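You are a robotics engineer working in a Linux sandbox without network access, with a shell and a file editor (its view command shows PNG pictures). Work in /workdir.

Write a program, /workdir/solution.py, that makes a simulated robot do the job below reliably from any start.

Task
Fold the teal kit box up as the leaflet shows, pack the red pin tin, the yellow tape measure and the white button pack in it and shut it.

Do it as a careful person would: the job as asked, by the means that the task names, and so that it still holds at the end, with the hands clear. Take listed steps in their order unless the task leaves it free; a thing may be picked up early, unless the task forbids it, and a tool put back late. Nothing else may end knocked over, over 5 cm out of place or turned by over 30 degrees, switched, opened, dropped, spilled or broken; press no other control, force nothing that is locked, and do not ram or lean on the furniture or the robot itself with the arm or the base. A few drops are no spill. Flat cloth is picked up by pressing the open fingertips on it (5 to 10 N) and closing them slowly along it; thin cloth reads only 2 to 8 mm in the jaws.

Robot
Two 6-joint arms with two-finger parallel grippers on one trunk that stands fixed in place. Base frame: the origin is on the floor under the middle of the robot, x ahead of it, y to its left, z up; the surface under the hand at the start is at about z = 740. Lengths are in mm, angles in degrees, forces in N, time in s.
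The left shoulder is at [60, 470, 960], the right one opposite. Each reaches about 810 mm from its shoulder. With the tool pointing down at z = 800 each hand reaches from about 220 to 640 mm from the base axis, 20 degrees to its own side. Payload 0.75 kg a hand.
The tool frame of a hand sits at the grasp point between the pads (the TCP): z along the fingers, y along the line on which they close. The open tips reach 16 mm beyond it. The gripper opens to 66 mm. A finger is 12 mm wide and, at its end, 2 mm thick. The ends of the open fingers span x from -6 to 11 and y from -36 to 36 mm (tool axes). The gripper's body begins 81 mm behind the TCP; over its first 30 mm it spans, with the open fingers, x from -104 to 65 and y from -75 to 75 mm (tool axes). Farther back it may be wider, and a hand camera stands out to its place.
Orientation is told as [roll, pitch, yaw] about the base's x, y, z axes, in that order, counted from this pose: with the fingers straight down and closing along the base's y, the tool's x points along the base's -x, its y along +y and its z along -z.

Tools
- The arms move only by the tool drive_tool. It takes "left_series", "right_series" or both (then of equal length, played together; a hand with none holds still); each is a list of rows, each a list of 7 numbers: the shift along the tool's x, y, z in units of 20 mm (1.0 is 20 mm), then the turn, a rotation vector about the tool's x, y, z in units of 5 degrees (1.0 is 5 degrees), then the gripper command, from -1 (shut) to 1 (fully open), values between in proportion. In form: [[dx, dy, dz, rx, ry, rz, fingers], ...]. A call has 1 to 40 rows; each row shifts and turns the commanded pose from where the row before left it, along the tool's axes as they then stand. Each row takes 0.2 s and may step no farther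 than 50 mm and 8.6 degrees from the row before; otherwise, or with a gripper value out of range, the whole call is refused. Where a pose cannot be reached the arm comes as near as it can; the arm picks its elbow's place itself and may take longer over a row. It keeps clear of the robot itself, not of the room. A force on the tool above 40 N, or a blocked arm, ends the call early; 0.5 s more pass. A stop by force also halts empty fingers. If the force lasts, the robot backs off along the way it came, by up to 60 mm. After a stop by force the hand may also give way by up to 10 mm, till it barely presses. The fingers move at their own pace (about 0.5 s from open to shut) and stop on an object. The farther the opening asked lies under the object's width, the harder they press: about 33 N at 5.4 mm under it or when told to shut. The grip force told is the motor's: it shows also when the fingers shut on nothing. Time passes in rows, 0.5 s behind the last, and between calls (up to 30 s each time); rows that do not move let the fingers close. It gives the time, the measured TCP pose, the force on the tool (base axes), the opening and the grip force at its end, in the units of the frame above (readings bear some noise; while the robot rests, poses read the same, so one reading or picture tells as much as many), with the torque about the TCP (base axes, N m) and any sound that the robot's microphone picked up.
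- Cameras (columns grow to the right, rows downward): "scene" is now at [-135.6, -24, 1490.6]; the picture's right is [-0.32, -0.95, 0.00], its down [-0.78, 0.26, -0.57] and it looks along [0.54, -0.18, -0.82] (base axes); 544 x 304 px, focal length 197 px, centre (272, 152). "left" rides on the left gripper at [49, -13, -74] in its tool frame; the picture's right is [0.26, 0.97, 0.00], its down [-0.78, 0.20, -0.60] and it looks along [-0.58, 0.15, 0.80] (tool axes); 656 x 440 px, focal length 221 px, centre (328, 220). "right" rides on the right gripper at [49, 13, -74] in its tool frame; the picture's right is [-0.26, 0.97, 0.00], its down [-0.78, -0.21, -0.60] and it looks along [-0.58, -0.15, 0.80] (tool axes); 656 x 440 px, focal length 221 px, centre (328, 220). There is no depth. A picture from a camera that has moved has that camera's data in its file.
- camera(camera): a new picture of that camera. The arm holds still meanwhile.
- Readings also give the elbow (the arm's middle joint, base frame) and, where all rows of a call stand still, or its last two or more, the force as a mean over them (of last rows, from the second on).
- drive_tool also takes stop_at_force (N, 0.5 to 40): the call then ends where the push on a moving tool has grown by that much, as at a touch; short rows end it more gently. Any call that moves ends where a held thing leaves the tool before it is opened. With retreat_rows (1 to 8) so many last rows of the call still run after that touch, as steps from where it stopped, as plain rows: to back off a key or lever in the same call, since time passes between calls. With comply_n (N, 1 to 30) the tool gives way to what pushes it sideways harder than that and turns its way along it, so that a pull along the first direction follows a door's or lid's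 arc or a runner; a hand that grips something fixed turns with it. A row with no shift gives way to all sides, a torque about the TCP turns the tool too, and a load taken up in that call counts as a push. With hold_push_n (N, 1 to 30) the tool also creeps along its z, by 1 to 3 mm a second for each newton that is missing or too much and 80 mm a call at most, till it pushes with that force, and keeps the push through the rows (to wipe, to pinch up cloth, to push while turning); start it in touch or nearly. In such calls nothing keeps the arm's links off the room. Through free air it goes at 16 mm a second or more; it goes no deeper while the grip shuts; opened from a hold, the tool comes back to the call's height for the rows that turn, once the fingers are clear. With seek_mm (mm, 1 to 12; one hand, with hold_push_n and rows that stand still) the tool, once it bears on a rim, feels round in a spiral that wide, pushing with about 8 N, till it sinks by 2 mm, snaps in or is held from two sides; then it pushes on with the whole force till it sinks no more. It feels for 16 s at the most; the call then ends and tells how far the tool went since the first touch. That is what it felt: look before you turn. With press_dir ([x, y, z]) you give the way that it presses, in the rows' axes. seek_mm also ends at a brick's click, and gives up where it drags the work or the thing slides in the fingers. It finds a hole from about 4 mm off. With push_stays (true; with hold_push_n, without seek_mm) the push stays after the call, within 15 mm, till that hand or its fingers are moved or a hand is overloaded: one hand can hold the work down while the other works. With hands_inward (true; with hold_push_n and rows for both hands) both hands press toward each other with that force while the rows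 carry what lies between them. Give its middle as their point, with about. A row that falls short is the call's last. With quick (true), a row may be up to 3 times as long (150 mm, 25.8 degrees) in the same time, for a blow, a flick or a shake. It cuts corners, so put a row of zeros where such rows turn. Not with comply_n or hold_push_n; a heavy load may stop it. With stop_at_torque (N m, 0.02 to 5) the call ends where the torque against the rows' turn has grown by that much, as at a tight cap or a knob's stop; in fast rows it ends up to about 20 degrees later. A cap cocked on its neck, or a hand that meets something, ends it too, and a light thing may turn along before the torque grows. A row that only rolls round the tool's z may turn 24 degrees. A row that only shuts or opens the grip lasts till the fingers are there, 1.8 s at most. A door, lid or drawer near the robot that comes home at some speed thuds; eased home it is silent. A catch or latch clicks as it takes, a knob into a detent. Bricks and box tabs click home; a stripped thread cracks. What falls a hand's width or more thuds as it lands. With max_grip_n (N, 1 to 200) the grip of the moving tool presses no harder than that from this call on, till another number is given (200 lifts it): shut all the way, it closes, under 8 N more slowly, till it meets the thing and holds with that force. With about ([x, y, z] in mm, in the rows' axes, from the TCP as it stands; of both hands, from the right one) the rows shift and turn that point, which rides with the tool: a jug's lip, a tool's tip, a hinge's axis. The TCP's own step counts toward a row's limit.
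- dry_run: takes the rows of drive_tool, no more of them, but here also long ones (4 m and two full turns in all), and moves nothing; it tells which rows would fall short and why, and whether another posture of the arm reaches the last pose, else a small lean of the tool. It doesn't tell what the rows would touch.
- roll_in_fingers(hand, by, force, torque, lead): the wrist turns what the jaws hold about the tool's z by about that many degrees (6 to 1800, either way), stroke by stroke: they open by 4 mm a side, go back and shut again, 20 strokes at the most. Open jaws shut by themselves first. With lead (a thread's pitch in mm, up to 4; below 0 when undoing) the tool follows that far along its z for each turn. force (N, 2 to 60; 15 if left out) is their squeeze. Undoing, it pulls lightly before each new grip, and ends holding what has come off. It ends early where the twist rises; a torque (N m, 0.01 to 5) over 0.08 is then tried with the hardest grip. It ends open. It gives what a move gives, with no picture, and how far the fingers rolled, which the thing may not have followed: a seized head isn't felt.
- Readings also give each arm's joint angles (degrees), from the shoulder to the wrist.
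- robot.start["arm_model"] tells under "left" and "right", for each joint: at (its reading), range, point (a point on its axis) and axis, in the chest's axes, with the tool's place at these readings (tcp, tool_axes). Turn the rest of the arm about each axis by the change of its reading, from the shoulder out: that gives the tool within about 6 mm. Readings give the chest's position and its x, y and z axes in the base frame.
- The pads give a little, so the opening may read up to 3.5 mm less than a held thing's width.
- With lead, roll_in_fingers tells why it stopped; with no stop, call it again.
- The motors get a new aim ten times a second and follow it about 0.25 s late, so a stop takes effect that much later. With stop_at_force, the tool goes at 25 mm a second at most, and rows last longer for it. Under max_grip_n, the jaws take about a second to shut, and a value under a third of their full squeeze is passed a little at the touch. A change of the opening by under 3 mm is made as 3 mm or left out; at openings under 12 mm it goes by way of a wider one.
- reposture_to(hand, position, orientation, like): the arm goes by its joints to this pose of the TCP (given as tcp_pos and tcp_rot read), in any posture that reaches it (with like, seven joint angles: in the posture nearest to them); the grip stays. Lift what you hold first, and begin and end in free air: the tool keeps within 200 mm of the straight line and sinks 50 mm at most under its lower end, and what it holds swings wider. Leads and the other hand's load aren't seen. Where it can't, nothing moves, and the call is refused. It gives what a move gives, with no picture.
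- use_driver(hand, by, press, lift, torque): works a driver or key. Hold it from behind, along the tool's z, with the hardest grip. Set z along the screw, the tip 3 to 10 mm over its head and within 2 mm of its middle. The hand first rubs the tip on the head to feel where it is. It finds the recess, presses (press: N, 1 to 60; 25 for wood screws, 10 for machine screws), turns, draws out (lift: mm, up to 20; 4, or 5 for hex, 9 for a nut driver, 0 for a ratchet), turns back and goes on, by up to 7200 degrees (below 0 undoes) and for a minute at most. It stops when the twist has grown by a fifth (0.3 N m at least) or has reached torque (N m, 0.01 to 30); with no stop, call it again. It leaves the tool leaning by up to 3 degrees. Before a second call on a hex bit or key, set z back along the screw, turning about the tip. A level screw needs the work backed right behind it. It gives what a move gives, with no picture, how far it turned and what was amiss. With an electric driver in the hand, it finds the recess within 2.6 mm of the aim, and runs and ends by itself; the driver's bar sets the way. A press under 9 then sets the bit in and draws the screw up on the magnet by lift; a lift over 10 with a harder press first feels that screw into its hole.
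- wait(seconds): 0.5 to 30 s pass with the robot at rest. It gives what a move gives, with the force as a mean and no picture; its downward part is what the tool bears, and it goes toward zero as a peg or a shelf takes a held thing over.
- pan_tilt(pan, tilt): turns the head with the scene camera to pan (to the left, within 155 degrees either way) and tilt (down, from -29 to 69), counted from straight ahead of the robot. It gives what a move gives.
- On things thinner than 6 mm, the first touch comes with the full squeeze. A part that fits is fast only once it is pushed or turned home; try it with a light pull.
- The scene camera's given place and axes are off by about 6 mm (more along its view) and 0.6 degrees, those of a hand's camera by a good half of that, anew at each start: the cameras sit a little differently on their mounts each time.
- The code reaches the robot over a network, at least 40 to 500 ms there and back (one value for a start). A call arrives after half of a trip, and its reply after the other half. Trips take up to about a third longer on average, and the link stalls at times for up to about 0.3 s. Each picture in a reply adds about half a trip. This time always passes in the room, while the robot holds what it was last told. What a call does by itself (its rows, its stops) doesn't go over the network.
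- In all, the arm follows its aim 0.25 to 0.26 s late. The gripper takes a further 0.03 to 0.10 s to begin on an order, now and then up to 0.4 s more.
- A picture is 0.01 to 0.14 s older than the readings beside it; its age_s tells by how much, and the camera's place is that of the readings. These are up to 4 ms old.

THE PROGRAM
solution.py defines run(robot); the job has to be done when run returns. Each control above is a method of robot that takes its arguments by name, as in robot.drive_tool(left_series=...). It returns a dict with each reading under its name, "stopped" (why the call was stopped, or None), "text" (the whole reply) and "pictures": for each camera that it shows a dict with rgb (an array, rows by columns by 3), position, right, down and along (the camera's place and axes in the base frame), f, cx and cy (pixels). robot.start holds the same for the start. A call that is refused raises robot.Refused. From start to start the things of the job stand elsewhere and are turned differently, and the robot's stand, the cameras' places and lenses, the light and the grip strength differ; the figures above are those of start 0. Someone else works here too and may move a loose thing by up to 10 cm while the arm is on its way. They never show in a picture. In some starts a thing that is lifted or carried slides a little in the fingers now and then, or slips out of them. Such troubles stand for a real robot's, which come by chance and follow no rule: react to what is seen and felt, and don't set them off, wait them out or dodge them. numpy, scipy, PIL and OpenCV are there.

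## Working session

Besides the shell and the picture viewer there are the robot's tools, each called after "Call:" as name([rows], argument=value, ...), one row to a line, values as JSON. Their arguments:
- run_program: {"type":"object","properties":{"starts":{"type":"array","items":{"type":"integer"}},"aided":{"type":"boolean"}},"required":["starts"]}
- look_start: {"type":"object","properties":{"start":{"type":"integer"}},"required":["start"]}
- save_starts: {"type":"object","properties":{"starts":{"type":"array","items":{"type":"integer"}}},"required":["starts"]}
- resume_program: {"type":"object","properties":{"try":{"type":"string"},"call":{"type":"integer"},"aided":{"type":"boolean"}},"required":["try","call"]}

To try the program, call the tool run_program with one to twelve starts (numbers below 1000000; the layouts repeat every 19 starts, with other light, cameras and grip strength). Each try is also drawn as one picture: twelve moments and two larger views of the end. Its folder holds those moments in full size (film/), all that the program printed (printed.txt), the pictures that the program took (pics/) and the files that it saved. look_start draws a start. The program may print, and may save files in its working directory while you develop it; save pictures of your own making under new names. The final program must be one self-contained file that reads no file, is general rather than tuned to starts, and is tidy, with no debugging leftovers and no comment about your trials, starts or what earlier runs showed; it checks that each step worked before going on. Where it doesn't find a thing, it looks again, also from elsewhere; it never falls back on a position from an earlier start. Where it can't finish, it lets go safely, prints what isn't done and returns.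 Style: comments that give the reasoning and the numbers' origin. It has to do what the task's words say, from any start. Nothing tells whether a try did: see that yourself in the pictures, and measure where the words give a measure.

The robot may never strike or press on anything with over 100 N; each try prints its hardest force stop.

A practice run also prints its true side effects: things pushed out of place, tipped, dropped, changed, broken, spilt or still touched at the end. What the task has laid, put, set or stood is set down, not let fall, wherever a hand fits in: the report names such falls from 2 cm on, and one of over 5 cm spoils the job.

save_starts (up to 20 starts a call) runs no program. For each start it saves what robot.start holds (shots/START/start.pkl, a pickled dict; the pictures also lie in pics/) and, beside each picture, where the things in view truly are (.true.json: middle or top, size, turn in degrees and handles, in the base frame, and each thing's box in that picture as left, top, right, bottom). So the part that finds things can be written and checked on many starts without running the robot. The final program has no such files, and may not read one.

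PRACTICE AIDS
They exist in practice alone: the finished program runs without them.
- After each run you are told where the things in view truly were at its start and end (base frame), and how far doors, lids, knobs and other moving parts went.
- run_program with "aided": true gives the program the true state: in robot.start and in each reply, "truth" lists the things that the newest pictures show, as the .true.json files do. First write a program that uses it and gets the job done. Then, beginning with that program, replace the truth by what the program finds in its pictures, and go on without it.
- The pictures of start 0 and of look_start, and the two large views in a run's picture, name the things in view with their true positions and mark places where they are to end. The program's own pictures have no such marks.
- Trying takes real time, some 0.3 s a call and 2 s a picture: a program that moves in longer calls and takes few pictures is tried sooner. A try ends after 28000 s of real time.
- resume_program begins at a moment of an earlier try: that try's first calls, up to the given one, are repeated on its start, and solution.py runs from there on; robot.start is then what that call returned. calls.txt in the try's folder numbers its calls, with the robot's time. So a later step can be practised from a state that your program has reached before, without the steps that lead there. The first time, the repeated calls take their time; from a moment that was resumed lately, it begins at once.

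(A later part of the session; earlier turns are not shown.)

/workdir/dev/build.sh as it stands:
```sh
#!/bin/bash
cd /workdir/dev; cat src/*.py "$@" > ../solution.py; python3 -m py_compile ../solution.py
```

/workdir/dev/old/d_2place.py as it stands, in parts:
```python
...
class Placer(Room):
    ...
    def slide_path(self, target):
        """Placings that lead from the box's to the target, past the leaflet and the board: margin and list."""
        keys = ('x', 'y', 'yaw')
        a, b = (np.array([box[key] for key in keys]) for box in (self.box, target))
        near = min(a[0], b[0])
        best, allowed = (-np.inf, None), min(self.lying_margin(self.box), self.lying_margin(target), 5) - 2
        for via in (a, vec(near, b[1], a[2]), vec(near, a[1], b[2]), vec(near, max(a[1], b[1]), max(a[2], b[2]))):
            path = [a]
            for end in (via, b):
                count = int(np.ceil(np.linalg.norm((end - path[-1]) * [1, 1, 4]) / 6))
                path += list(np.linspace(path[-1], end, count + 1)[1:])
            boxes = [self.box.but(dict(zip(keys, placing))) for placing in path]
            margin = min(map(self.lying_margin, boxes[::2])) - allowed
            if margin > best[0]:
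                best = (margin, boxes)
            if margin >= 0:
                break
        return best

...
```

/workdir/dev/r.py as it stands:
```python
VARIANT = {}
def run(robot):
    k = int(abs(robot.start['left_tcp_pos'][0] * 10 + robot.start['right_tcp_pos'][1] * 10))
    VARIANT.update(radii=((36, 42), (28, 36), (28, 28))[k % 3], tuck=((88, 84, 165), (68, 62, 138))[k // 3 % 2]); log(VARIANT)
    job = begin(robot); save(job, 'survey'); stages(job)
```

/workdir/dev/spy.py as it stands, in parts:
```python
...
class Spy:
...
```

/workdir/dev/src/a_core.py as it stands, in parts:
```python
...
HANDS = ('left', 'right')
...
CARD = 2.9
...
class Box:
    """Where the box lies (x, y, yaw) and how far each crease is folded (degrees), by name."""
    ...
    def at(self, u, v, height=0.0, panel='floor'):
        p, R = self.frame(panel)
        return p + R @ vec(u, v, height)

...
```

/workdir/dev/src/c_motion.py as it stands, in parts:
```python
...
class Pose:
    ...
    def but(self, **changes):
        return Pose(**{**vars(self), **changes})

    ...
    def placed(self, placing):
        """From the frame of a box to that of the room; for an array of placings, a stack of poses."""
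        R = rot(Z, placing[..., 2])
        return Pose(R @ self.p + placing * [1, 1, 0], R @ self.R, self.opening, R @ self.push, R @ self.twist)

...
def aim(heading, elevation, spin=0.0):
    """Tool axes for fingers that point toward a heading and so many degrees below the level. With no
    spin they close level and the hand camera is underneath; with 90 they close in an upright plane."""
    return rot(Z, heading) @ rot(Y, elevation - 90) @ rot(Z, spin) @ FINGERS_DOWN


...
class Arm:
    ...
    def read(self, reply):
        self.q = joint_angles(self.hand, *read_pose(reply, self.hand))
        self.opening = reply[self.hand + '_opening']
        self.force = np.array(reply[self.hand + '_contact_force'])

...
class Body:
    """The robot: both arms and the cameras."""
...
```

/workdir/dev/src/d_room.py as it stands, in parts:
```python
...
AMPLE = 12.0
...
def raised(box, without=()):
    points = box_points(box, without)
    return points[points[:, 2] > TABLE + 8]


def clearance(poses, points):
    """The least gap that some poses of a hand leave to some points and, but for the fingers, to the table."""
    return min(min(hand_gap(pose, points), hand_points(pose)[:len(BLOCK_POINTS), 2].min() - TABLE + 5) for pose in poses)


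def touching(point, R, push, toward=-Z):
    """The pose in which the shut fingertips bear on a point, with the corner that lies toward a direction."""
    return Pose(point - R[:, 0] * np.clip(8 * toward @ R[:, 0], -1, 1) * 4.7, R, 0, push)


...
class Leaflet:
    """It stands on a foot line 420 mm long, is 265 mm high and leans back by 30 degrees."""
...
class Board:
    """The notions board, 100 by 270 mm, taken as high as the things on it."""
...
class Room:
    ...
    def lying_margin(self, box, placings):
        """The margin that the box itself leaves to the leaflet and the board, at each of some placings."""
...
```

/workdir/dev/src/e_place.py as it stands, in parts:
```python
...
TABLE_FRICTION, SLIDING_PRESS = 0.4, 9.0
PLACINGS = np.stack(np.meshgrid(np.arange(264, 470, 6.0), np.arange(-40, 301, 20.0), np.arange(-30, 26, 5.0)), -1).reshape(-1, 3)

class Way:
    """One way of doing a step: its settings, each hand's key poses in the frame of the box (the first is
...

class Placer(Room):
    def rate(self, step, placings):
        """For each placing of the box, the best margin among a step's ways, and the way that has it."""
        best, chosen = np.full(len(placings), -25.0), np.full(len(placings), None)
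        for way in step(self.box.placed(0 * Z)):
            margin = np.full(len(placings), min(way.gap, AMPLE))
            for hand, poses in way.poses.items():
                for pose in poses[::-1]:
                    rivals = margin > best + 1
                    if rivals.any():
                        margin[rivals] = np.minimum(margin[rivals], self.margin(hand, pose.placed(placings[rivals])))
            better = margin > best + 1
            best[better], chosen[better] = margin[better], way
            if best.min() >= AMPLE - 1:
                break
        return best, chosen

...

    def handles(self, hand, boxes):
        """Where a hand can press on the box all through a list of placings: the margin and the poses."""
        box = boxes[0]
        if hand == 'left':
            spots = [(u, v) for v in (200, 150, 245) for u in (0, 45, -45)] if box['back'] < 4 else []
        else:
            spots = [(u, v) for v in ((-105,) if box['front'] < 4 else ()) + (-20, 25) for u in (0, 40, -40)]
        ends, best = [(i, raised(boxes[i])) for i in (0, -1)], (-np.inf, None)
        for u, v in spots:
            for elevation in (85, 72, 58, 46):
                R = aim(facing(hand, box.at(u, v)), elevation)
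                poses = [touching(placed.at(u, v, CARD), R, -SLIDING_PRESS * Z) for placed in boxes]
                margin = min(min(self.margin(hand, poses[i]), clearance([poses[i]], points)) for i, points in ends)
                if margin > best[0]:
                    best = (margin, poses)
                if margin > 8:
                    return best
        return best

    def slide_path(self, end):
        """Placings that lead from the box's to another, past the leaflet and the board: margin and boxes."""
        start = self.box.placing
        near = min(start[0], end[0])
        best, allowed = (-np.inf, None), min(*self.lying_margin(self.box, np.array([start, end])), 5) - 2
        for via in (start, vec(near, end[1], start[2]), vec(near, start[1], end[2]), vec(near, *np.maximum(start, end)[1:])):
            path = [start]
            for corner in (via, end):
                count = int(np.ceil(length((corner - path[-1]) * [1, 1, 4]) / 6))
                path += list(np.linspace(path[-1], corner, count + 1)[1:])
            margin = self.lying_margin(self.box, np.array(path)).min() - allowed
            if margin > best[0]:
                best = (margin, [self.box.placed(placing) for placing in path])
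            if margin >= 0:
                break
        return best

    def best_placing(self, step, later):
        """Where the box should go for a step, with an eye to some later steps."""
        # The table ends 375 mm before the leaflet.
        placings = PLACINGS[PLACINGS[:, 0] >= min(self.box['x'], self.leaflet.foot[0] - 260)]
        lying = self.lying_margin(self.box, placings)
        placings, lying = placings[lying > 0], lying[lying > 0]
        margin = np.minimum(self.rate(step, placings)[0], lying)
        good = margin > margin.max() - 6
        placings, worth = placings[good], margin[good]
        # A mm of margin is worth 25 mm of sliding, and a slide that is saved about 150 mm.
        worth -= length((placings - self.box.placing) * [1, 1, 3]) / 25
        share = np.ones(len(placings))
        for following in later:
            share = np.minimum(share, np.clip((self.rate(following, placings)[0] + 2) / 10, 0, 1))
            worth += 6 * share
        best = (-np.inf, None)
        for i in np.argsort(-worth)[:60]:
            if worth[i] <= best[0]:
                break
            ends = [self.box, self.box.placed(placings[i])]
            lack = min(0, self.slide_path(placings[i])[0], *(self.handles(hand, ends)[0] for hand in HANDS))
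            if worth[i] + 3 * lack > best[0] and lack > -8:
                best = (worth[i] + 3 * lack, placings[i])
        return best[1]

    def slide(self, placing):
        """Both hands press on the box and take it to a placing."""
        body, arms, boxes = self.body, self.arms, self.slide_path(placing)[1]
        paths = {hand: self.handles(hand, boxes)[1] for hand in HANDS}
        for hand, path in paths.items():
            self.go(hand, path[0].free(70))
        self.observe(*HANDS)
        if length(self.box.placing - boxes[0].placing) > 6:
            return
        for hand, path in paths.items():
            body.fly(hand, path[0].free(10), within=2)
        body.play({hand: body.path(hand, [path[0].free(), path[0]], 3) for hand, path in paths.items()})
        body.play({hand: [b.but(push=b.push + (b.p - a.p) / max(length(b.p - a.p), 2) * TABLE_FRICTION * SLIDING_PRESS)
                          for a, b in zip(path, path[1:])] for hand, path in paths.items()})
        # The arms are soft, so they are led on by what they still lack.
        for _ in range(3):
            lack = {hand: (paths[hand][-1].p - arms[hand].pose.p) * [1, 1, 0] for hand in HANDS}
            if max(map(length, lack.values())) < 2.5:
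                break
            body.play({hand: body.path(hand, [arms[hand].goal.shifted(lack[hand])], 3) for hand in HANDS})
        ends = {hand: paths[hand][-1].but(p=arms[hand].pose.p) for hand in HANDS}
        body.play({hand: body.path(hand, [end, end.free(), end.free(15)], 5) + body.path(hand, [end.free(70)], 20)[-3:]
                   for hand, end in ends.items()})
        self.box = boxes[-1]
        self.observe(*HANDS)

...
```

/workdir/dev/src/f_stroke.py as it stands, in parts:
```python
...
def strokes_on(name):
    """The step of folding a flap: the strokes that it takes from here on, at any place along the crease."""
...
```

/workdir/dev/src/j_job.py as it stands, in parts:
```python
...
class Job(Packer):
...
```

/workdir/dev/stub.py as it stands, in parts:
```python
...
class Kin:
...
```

```bash
cd /workdir/dev; for n in 0 4 7 17; do grep -v '^  [0-9]' /tmp/off/log$n.txt | grep -v '^  File\|^    ' | tail -14 | tr '\n' ';' | cut -c1-600; echo; done
cat > /tmp/q.py <<'E'
import sys; sys.argv=['x']
exec(open('/workdir/dev/stub.py').read().split("for n in map(int")[0])
for foot,ly,lyaw,pl in ((487,127,-1,(318,160,-5)),(469,112,3,(300,7,26)),(471,159,3,(324,80,5)),(487,113,2,(318,20,5))):
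    job=Job(Body(Spy(Kin(0)))); job.box=Box(dict(x=pl[0],y=pl[1],yaw=pl[2],far=84)); job.leaflet=Leaflet((foot,ly),lyaw); job.board=Board((400,-260),-90)
    for a in job.arms.values(): a.lag[:]=0
    for extra in ({}, {'far wing':90}):
        job.box=job.box.but(extra)
        P=PLACINGS; ly_=job.lying_margin(job.box,P); m=np.minimum(job.rate(strokes_on('near'),P)[0],ly_)
        o=np.argsort(-m)[:4]; print(foot,extra,[(P[i].astype(int).tolist(),round(m[i],1)) for i in o])
        for lo,hi in ((-40,20),(40,180),(200,300)): k=(P[:,1]>=lo)&(P[:,1]<=hi); print('    y',lo,hi,round(m[k].max(),1),P[k][m[k].argmax()])
E
python3 /tmp/q.py
```

```text
<best_placing None cpu 1.5;  margin strokes_on -25.0;>best_placing;<best_placing None cpu 1.5;  margin strokes_on -25.0;>best_placing;<best_placing None cpu 1.4;  margin strokes_on -25.0;>best_placing;<best_placing None cpu 1.3;  margin strokes_on -25.0;Traceback (most recent call last):;Failed: there is no room on the table for the next step;;

<best_placing None cpu 1.1;  margin strokes_on -25.0;>best_placing;<best_placing None cpu 1.0;  margin strokes_on -25.0;>best_placing;<best_placing None cpu 1.1;  margin strokes_on -25.0;>best_placing;<best_placing None cpu 1.2;  margin strokes_on -25.0;Traceback (most recent call last):;Failed: there is no room on the table for the next step;;

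<best_placing [360.  80.  10.] cpu 0.5;  margin strokes_on -14.2;>best_placing;<best_placing [360.  80.  10.] cpu 0.6;  margin strokes_on -14.2;>best_placing;<best_placing [360.  80.  10.] cpu 0.5;  margin strokes_on -14.2;>best_placing;<best_placing [360.  80.  10.] cpu 0.6;  margin strokes_on -14.2;Traceback (most recent call last):;Failed: there is no room on the table for the next step;;

<best_placing None cpu 1.5;  margin strokes_on -25.0;>best_placing;<best_placing None cpu 1.5;  margin strokes_on -25.0;>best_placing;<best_placing None cpu 1.5;  margin strokes_on -25.0;>best_placing;<best_placing None cpu 1.4;  margin strokes_on -25.0;Traceback (most recent call last):;Failed: there is no room on the table for the next step;;

487 {} [([384, 300, -10], np.float64(9.9)), ([360, 300, -25], np.float64(7.3)), ([384, 280, -5], np.float64(6.0)), ([384, 300, -5], np.float64(5.8))]
    y -40 20 -5.2 [372. -20.   5.]
    y 40 180 -0.4 [378. 180.   5.]
    y 200 300 9.9 [384. 300. -10.]
487 {'far wing': 90} [([384, 300, -10], np.float64(9.9)), ([360, 300, -25], np.float64(7.3)), ([384, 280, -5], np.float64(6.0)), ([384, 300, -5], np.float64(5.8))]
    y -40 20 2.7 [384. -20.   0.]
    y 40 180 2.8 [384. 180.   0.]
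    y 200 300 9.9 [384. 300. -10.]
469 {} [([366, 300, -20], np.float64(4.8)), ([372, 300, -20], np.float64(-0.2)), ([360, 300, -20], np.float64(-1.0)), ([366, 300, -15], np.float64(-2.1))]
    y -40 20 -8.4 [366. -20.  10.]
    y 40 180 -6.3 [372. 180.   5.]
    y 200 300 4.8 [366. 300. -20.]
469 {'far wing': 90} [([366, 300, -20], np.float64(4.8)), ([372, 300, -20], np.float64(-0.2)), ([360, 300, -20], np.float64(-1.0)), ([366, 300, -15], np.float64(-2.1))]
    y -40 20 -3.3 [378. -20.   5.]
    y 40 180 -5.4 [378.  60.   5.]
    y 200 300 4.8 [366. 300. -20.]
471 {} [([372, 280, 5], np.float64(-6.0)), ([372, 260, 5], np.float64(-6.0)), ([372, 240, 5], np.float64(-6.1)), ([372, 220, 5], np.float64(-6.1))]
    y -40 20 -8.4 [366. -20.  10.]
    y 40 180 -7.1 [372. 100.  10.]
    y 200 300 -6.0 [372. 280.   5.]
471 {'far wing': 90} [([378, -20, 0], np.float64(-3.1)), ([378, 0, 0], np.float64(-3.2)), ([384, -20, 5], np.float64(-3.3)), ([378, -20, 5], np.float64(-3.3))]
    y -40 20 -3.1 [378. -20.   0.]
    y 40 180 -3.6 [378. 120.   5.]
    y 200 300 -6.0 [372. 280.   5.]
487 {} [([378, 300, -15], np.float64(9.5)), ([372, 300, -20], np.float64(5.9)), ([378, 300, -20], np.float64(5.5)), ([348, 300, -30], np.float64(5.3))]
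    y -40 20 -5.2 [372. -20.   5.]
    y 40 180 -0.4 [378. 180.   5.]
    y 200 300 9.5 [378. 300. -15.]
487 {'far wing': 90} [([378, 300, -15], np.float64(9.5)), ([372, 300, -20], np.float64(5.9)), ([378, 300, -20], np.float64(5.5)), ([348, 300, -30], np.float64(5.3))]
    y -40 20 2.7 [384. -20.   0.]
    y 40 180 2.6 [384. 140.   0.]
    y 200 300 9.5 [378. 300. -15.]
```

```bash
cd /workdir/dev; python3 - <<'E'
p='src/e_place.py'; s=open(p).read()
s=s.replace("np.arange(-40, 301, 20.0), np.arange(-30, 26, 5.0)","np.arange(-40, 381, 20.0), np.arange(-35, 26, 5.0)")
a=s.index('    def handles('); b=s.index('    def slide_path')
s=s[:a]+'''    def best_handle(self, hand, placings):
        """The way for a hand to press on the box that has the best margin at the worst of some placings."""
        best = (-np.inf, None)
        for way in handles(hand)(self.box.placed(0 * Z)):
            margin = min(way.gap, self.margin(hand, way.settings.placed(placings)).min())
            if margin > best[0] + 1:
                best = (margin, way.settings)
            if margin > 8:
                break
        return best

'''+s[b:]
s=s.replace('''class Placer(Room):''','''def handles(hand):
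    """The step of pressing on the box to slide it: the left hand on the flat lid, the right on the flat front or the floor."""
    def step(box):
        if hand == 'left':
            places = (200, 150, 245) if box['back'] < 4 else ()
        else:
            places = ((-105, -162) if box['front'] + box['top'] + box['inner'] < 5 else ()) + (-20, 25)
        points = raised(box)
        for elevation in (80, 64, 48):
            for v in places:
                for u in (0, 45, -45):
                    for heading in (-75, -30) if hand == 'left' else (70,):
                        pose = touching(box.at(u, v, CARD), aim(heading, elevation), -SLIDING_PRESS * Z)
                        yield Way(pose, {hand: [pose]}, clearance([pose], points))
    return step


class Placer(Room):''')
s=s.replace('''                best = (margin, [self.box.placed(placing) for placing in path])''','''                best = (margin, np.array(path))''').replace("margin and boxes.","margin and list.")
s=s.replace('''        margin = np.minimum(self.rate(step, placings)[0], lying)
        good = margin > margin.max() - 6
        placings, worth = placings[good], margin[good]
''','''        margin = np.minimum(self.rate(step, placings)[0], lying)
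        placings, margin = placings[margin > -12], margin[margin > -12]
        for hand in HANDS:
            margin = np.minimum(margin, self.rate(handles(hand), placings)[0] + 6)
        good = margin > margin.max(initial=-12) - 6
        placings, worth = placings[good], margin[good]
''')
s=s.replace('''            ends = [self.box, self.box.placed(placings[i])]
            lack = min(0, self.slide_path(placings[i])[0], *(self.handles(hand, ends)[0] for hand in HANDS))''','''            ends = np.array([self.box.placing, placings[i]])
            lack = min(0, self.slide_path(placings[i])[0], *(self.best_handle(hand, ends)[0] for hand in HANDS))''')
s=s.replace('''        body, arms, boxes = self.body, self.arms, self.slide_path(placing)[1]
        paths = {hand: self.handles(hand, boxes)[1] for hand in HANDS}
''','''        body, arms, placings = self.body, self.arms, self.slide_path(placing)[1]
        paths = {hand: list(map(self.best_handle(hand, placings)[1].placed, placings)) for hand in HANDS}
''').replace("self.box.placing - boxes[0].placing","self.box.placing - placings[0]").replace("self.box = boxes[-1]","self.box = self.box.placed(placing)")
s=s.replace("            if best.min() >= AMPLE - 1:","            if np.all(best >= AMPLE - 1):")
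open(p,'w').write(s)
E
./build.sh spy.py truth.py r.py; cat > all.sh <<'E'
cd /workdir/dev; (python3 stub.py 0 1 2 3 4 5 6 7 8 16 > /tmp/a.txt 2>&1 &  python3 stub.py 9 10 11 12 13 14 15 17 18 > /tmp/b.txt 2>&1; wait); cat /tmp/a.txt /tmp/b.txt | grep -v '^x=\|^done' | cut -c1-250 | sed 's/, /,/g'
E
bash all.sh
```

```text
0 foot 487 calls 346 t 841 pics 95 cpu 19 [278. 157.   0.] [[294,160,-5],[318,160,-5],[384,320,-15],[330,180,-5],[336,140,5],[324,120,-5],[366,100,-5],[366,60,0]]
1 foot 467 calls 331 t 810 pics 86 cpu 15 [302. 161.  16.] [[372,340,-15],[324,200,0],[336,120,0],[336,100,5],[354,100,-5],[342,80,-5]]
2 foot 604 calls 305 t 718 pics 73 cpu 12 [453.  83.   5.] [[426,80,10],[408,60,0],[396,40,0]]
3 foot 494 calls 315 t 763 pics 78 cpu 15 [343.  57.  18.] [[390,240,0],[348,100,0],[366,100,-5],[354,80,-5]]
4 foot 469 calls 332 t 837 pics 87 cpu 15 [300.   7.  26.] [[366,300,-20],[330,200,-5],[318,100,10],[324,100,5],[342,120,5],[336,100,-10]]
5 foot 554 calls 308 t 739 pics 73 cpu 14 [403. 144.  -7.] [[348,100,5],[366,100,-5],[354,80,-5]]
6 foot 484 calls 325 t 802 pics 82 cpu 17 [287.  42. -17.] [[318,40,-5],[366,300,-25],[348,100,0],[366,100,-5],[366,60,0]]
7 foot 471 calls 340 t 838 pics 91 cpu 15 [293.  81.  -5.] [[324,80,5],[366,340,-20],[300,220,-5],[324,220,-5],[330,100,5],[318,100,0],[372,60,0]]
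8 foot 524 calls 314 t 754 pics 77 cpu 15 [341. 162.  -5.] [[396,140,5],[354,100,0],[366,100,-5],[366,60,0]]
16 foot 536 calls 315 t 758 pics 77 cpu 16 [385. 117.  -4.] [[366,120,-5],[396,120,5],[366,100,-5],[366,60,0]]
9 foot 474 calls 333 t 842 pics 87 cpu 14 [304.  22.  27.] [[306,40,20],[372,-40,15],[366,-40,10],[324,160,-5],[336,100,5],[336,100,-10]]
10 foot 481 calls 338 t 828 pics 90 cpu 18 [273. 165. -20.] [[306,160,-5],[366,340,-20],[300,220,-10],[342,100,0],[342,100,5],[378,100,0],[372,60,0]]
11 foot 605 calls 313 t 749 pics 77 cpu 13 [454.  84.   8.] [[426,80,10],[390,60,15],[408,60,5],[390,40,5]]
12 foot 532 calls 315 t 752 pics 79 cpu 16 [381.  90.  17.] [[396,100,10],[378,80,5],[390,80,0],[372,60,0]]
13 foot 525 calls 316 t 765 pics 78 cpu 12 [374. 157.   1.] [[354,160,0],[396,140,5],[330,120,5],[342,100,-10]]
14 foot 474 calls 340 t 867 pics 91 cpu 16 [272.  -2.   3.] [[294,100,-5],[312,100,15],[372,-40,15],[366,-40,10],[324,160,-5],[336,100,5],[336,100,-10]]
15 foot 474 calls 332 t 822 pics 87 cpu 15 [285.  55.  11.] [[306,120,-5],[360,340,-25],[312,220,-10],[330,100,5],[324,100,0],[336,100,-10]]
17 foot 487 calls 325 t 808 pics 83 cpu 14 [289.  34.   8.] [[318,20,5],[378,300,-15],[330,180,-5],[336,100,5],[342,100,-10]]
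18 foot 485 calls 348 t 844 pics 96 cpu 19 [282. 136. -15.] [[306,140,-5],[372,140,10],[372,120,15],[354,140,5],[270,140,-5],[270,120,-15],[270,100,-25],[300,100,-10]]
```

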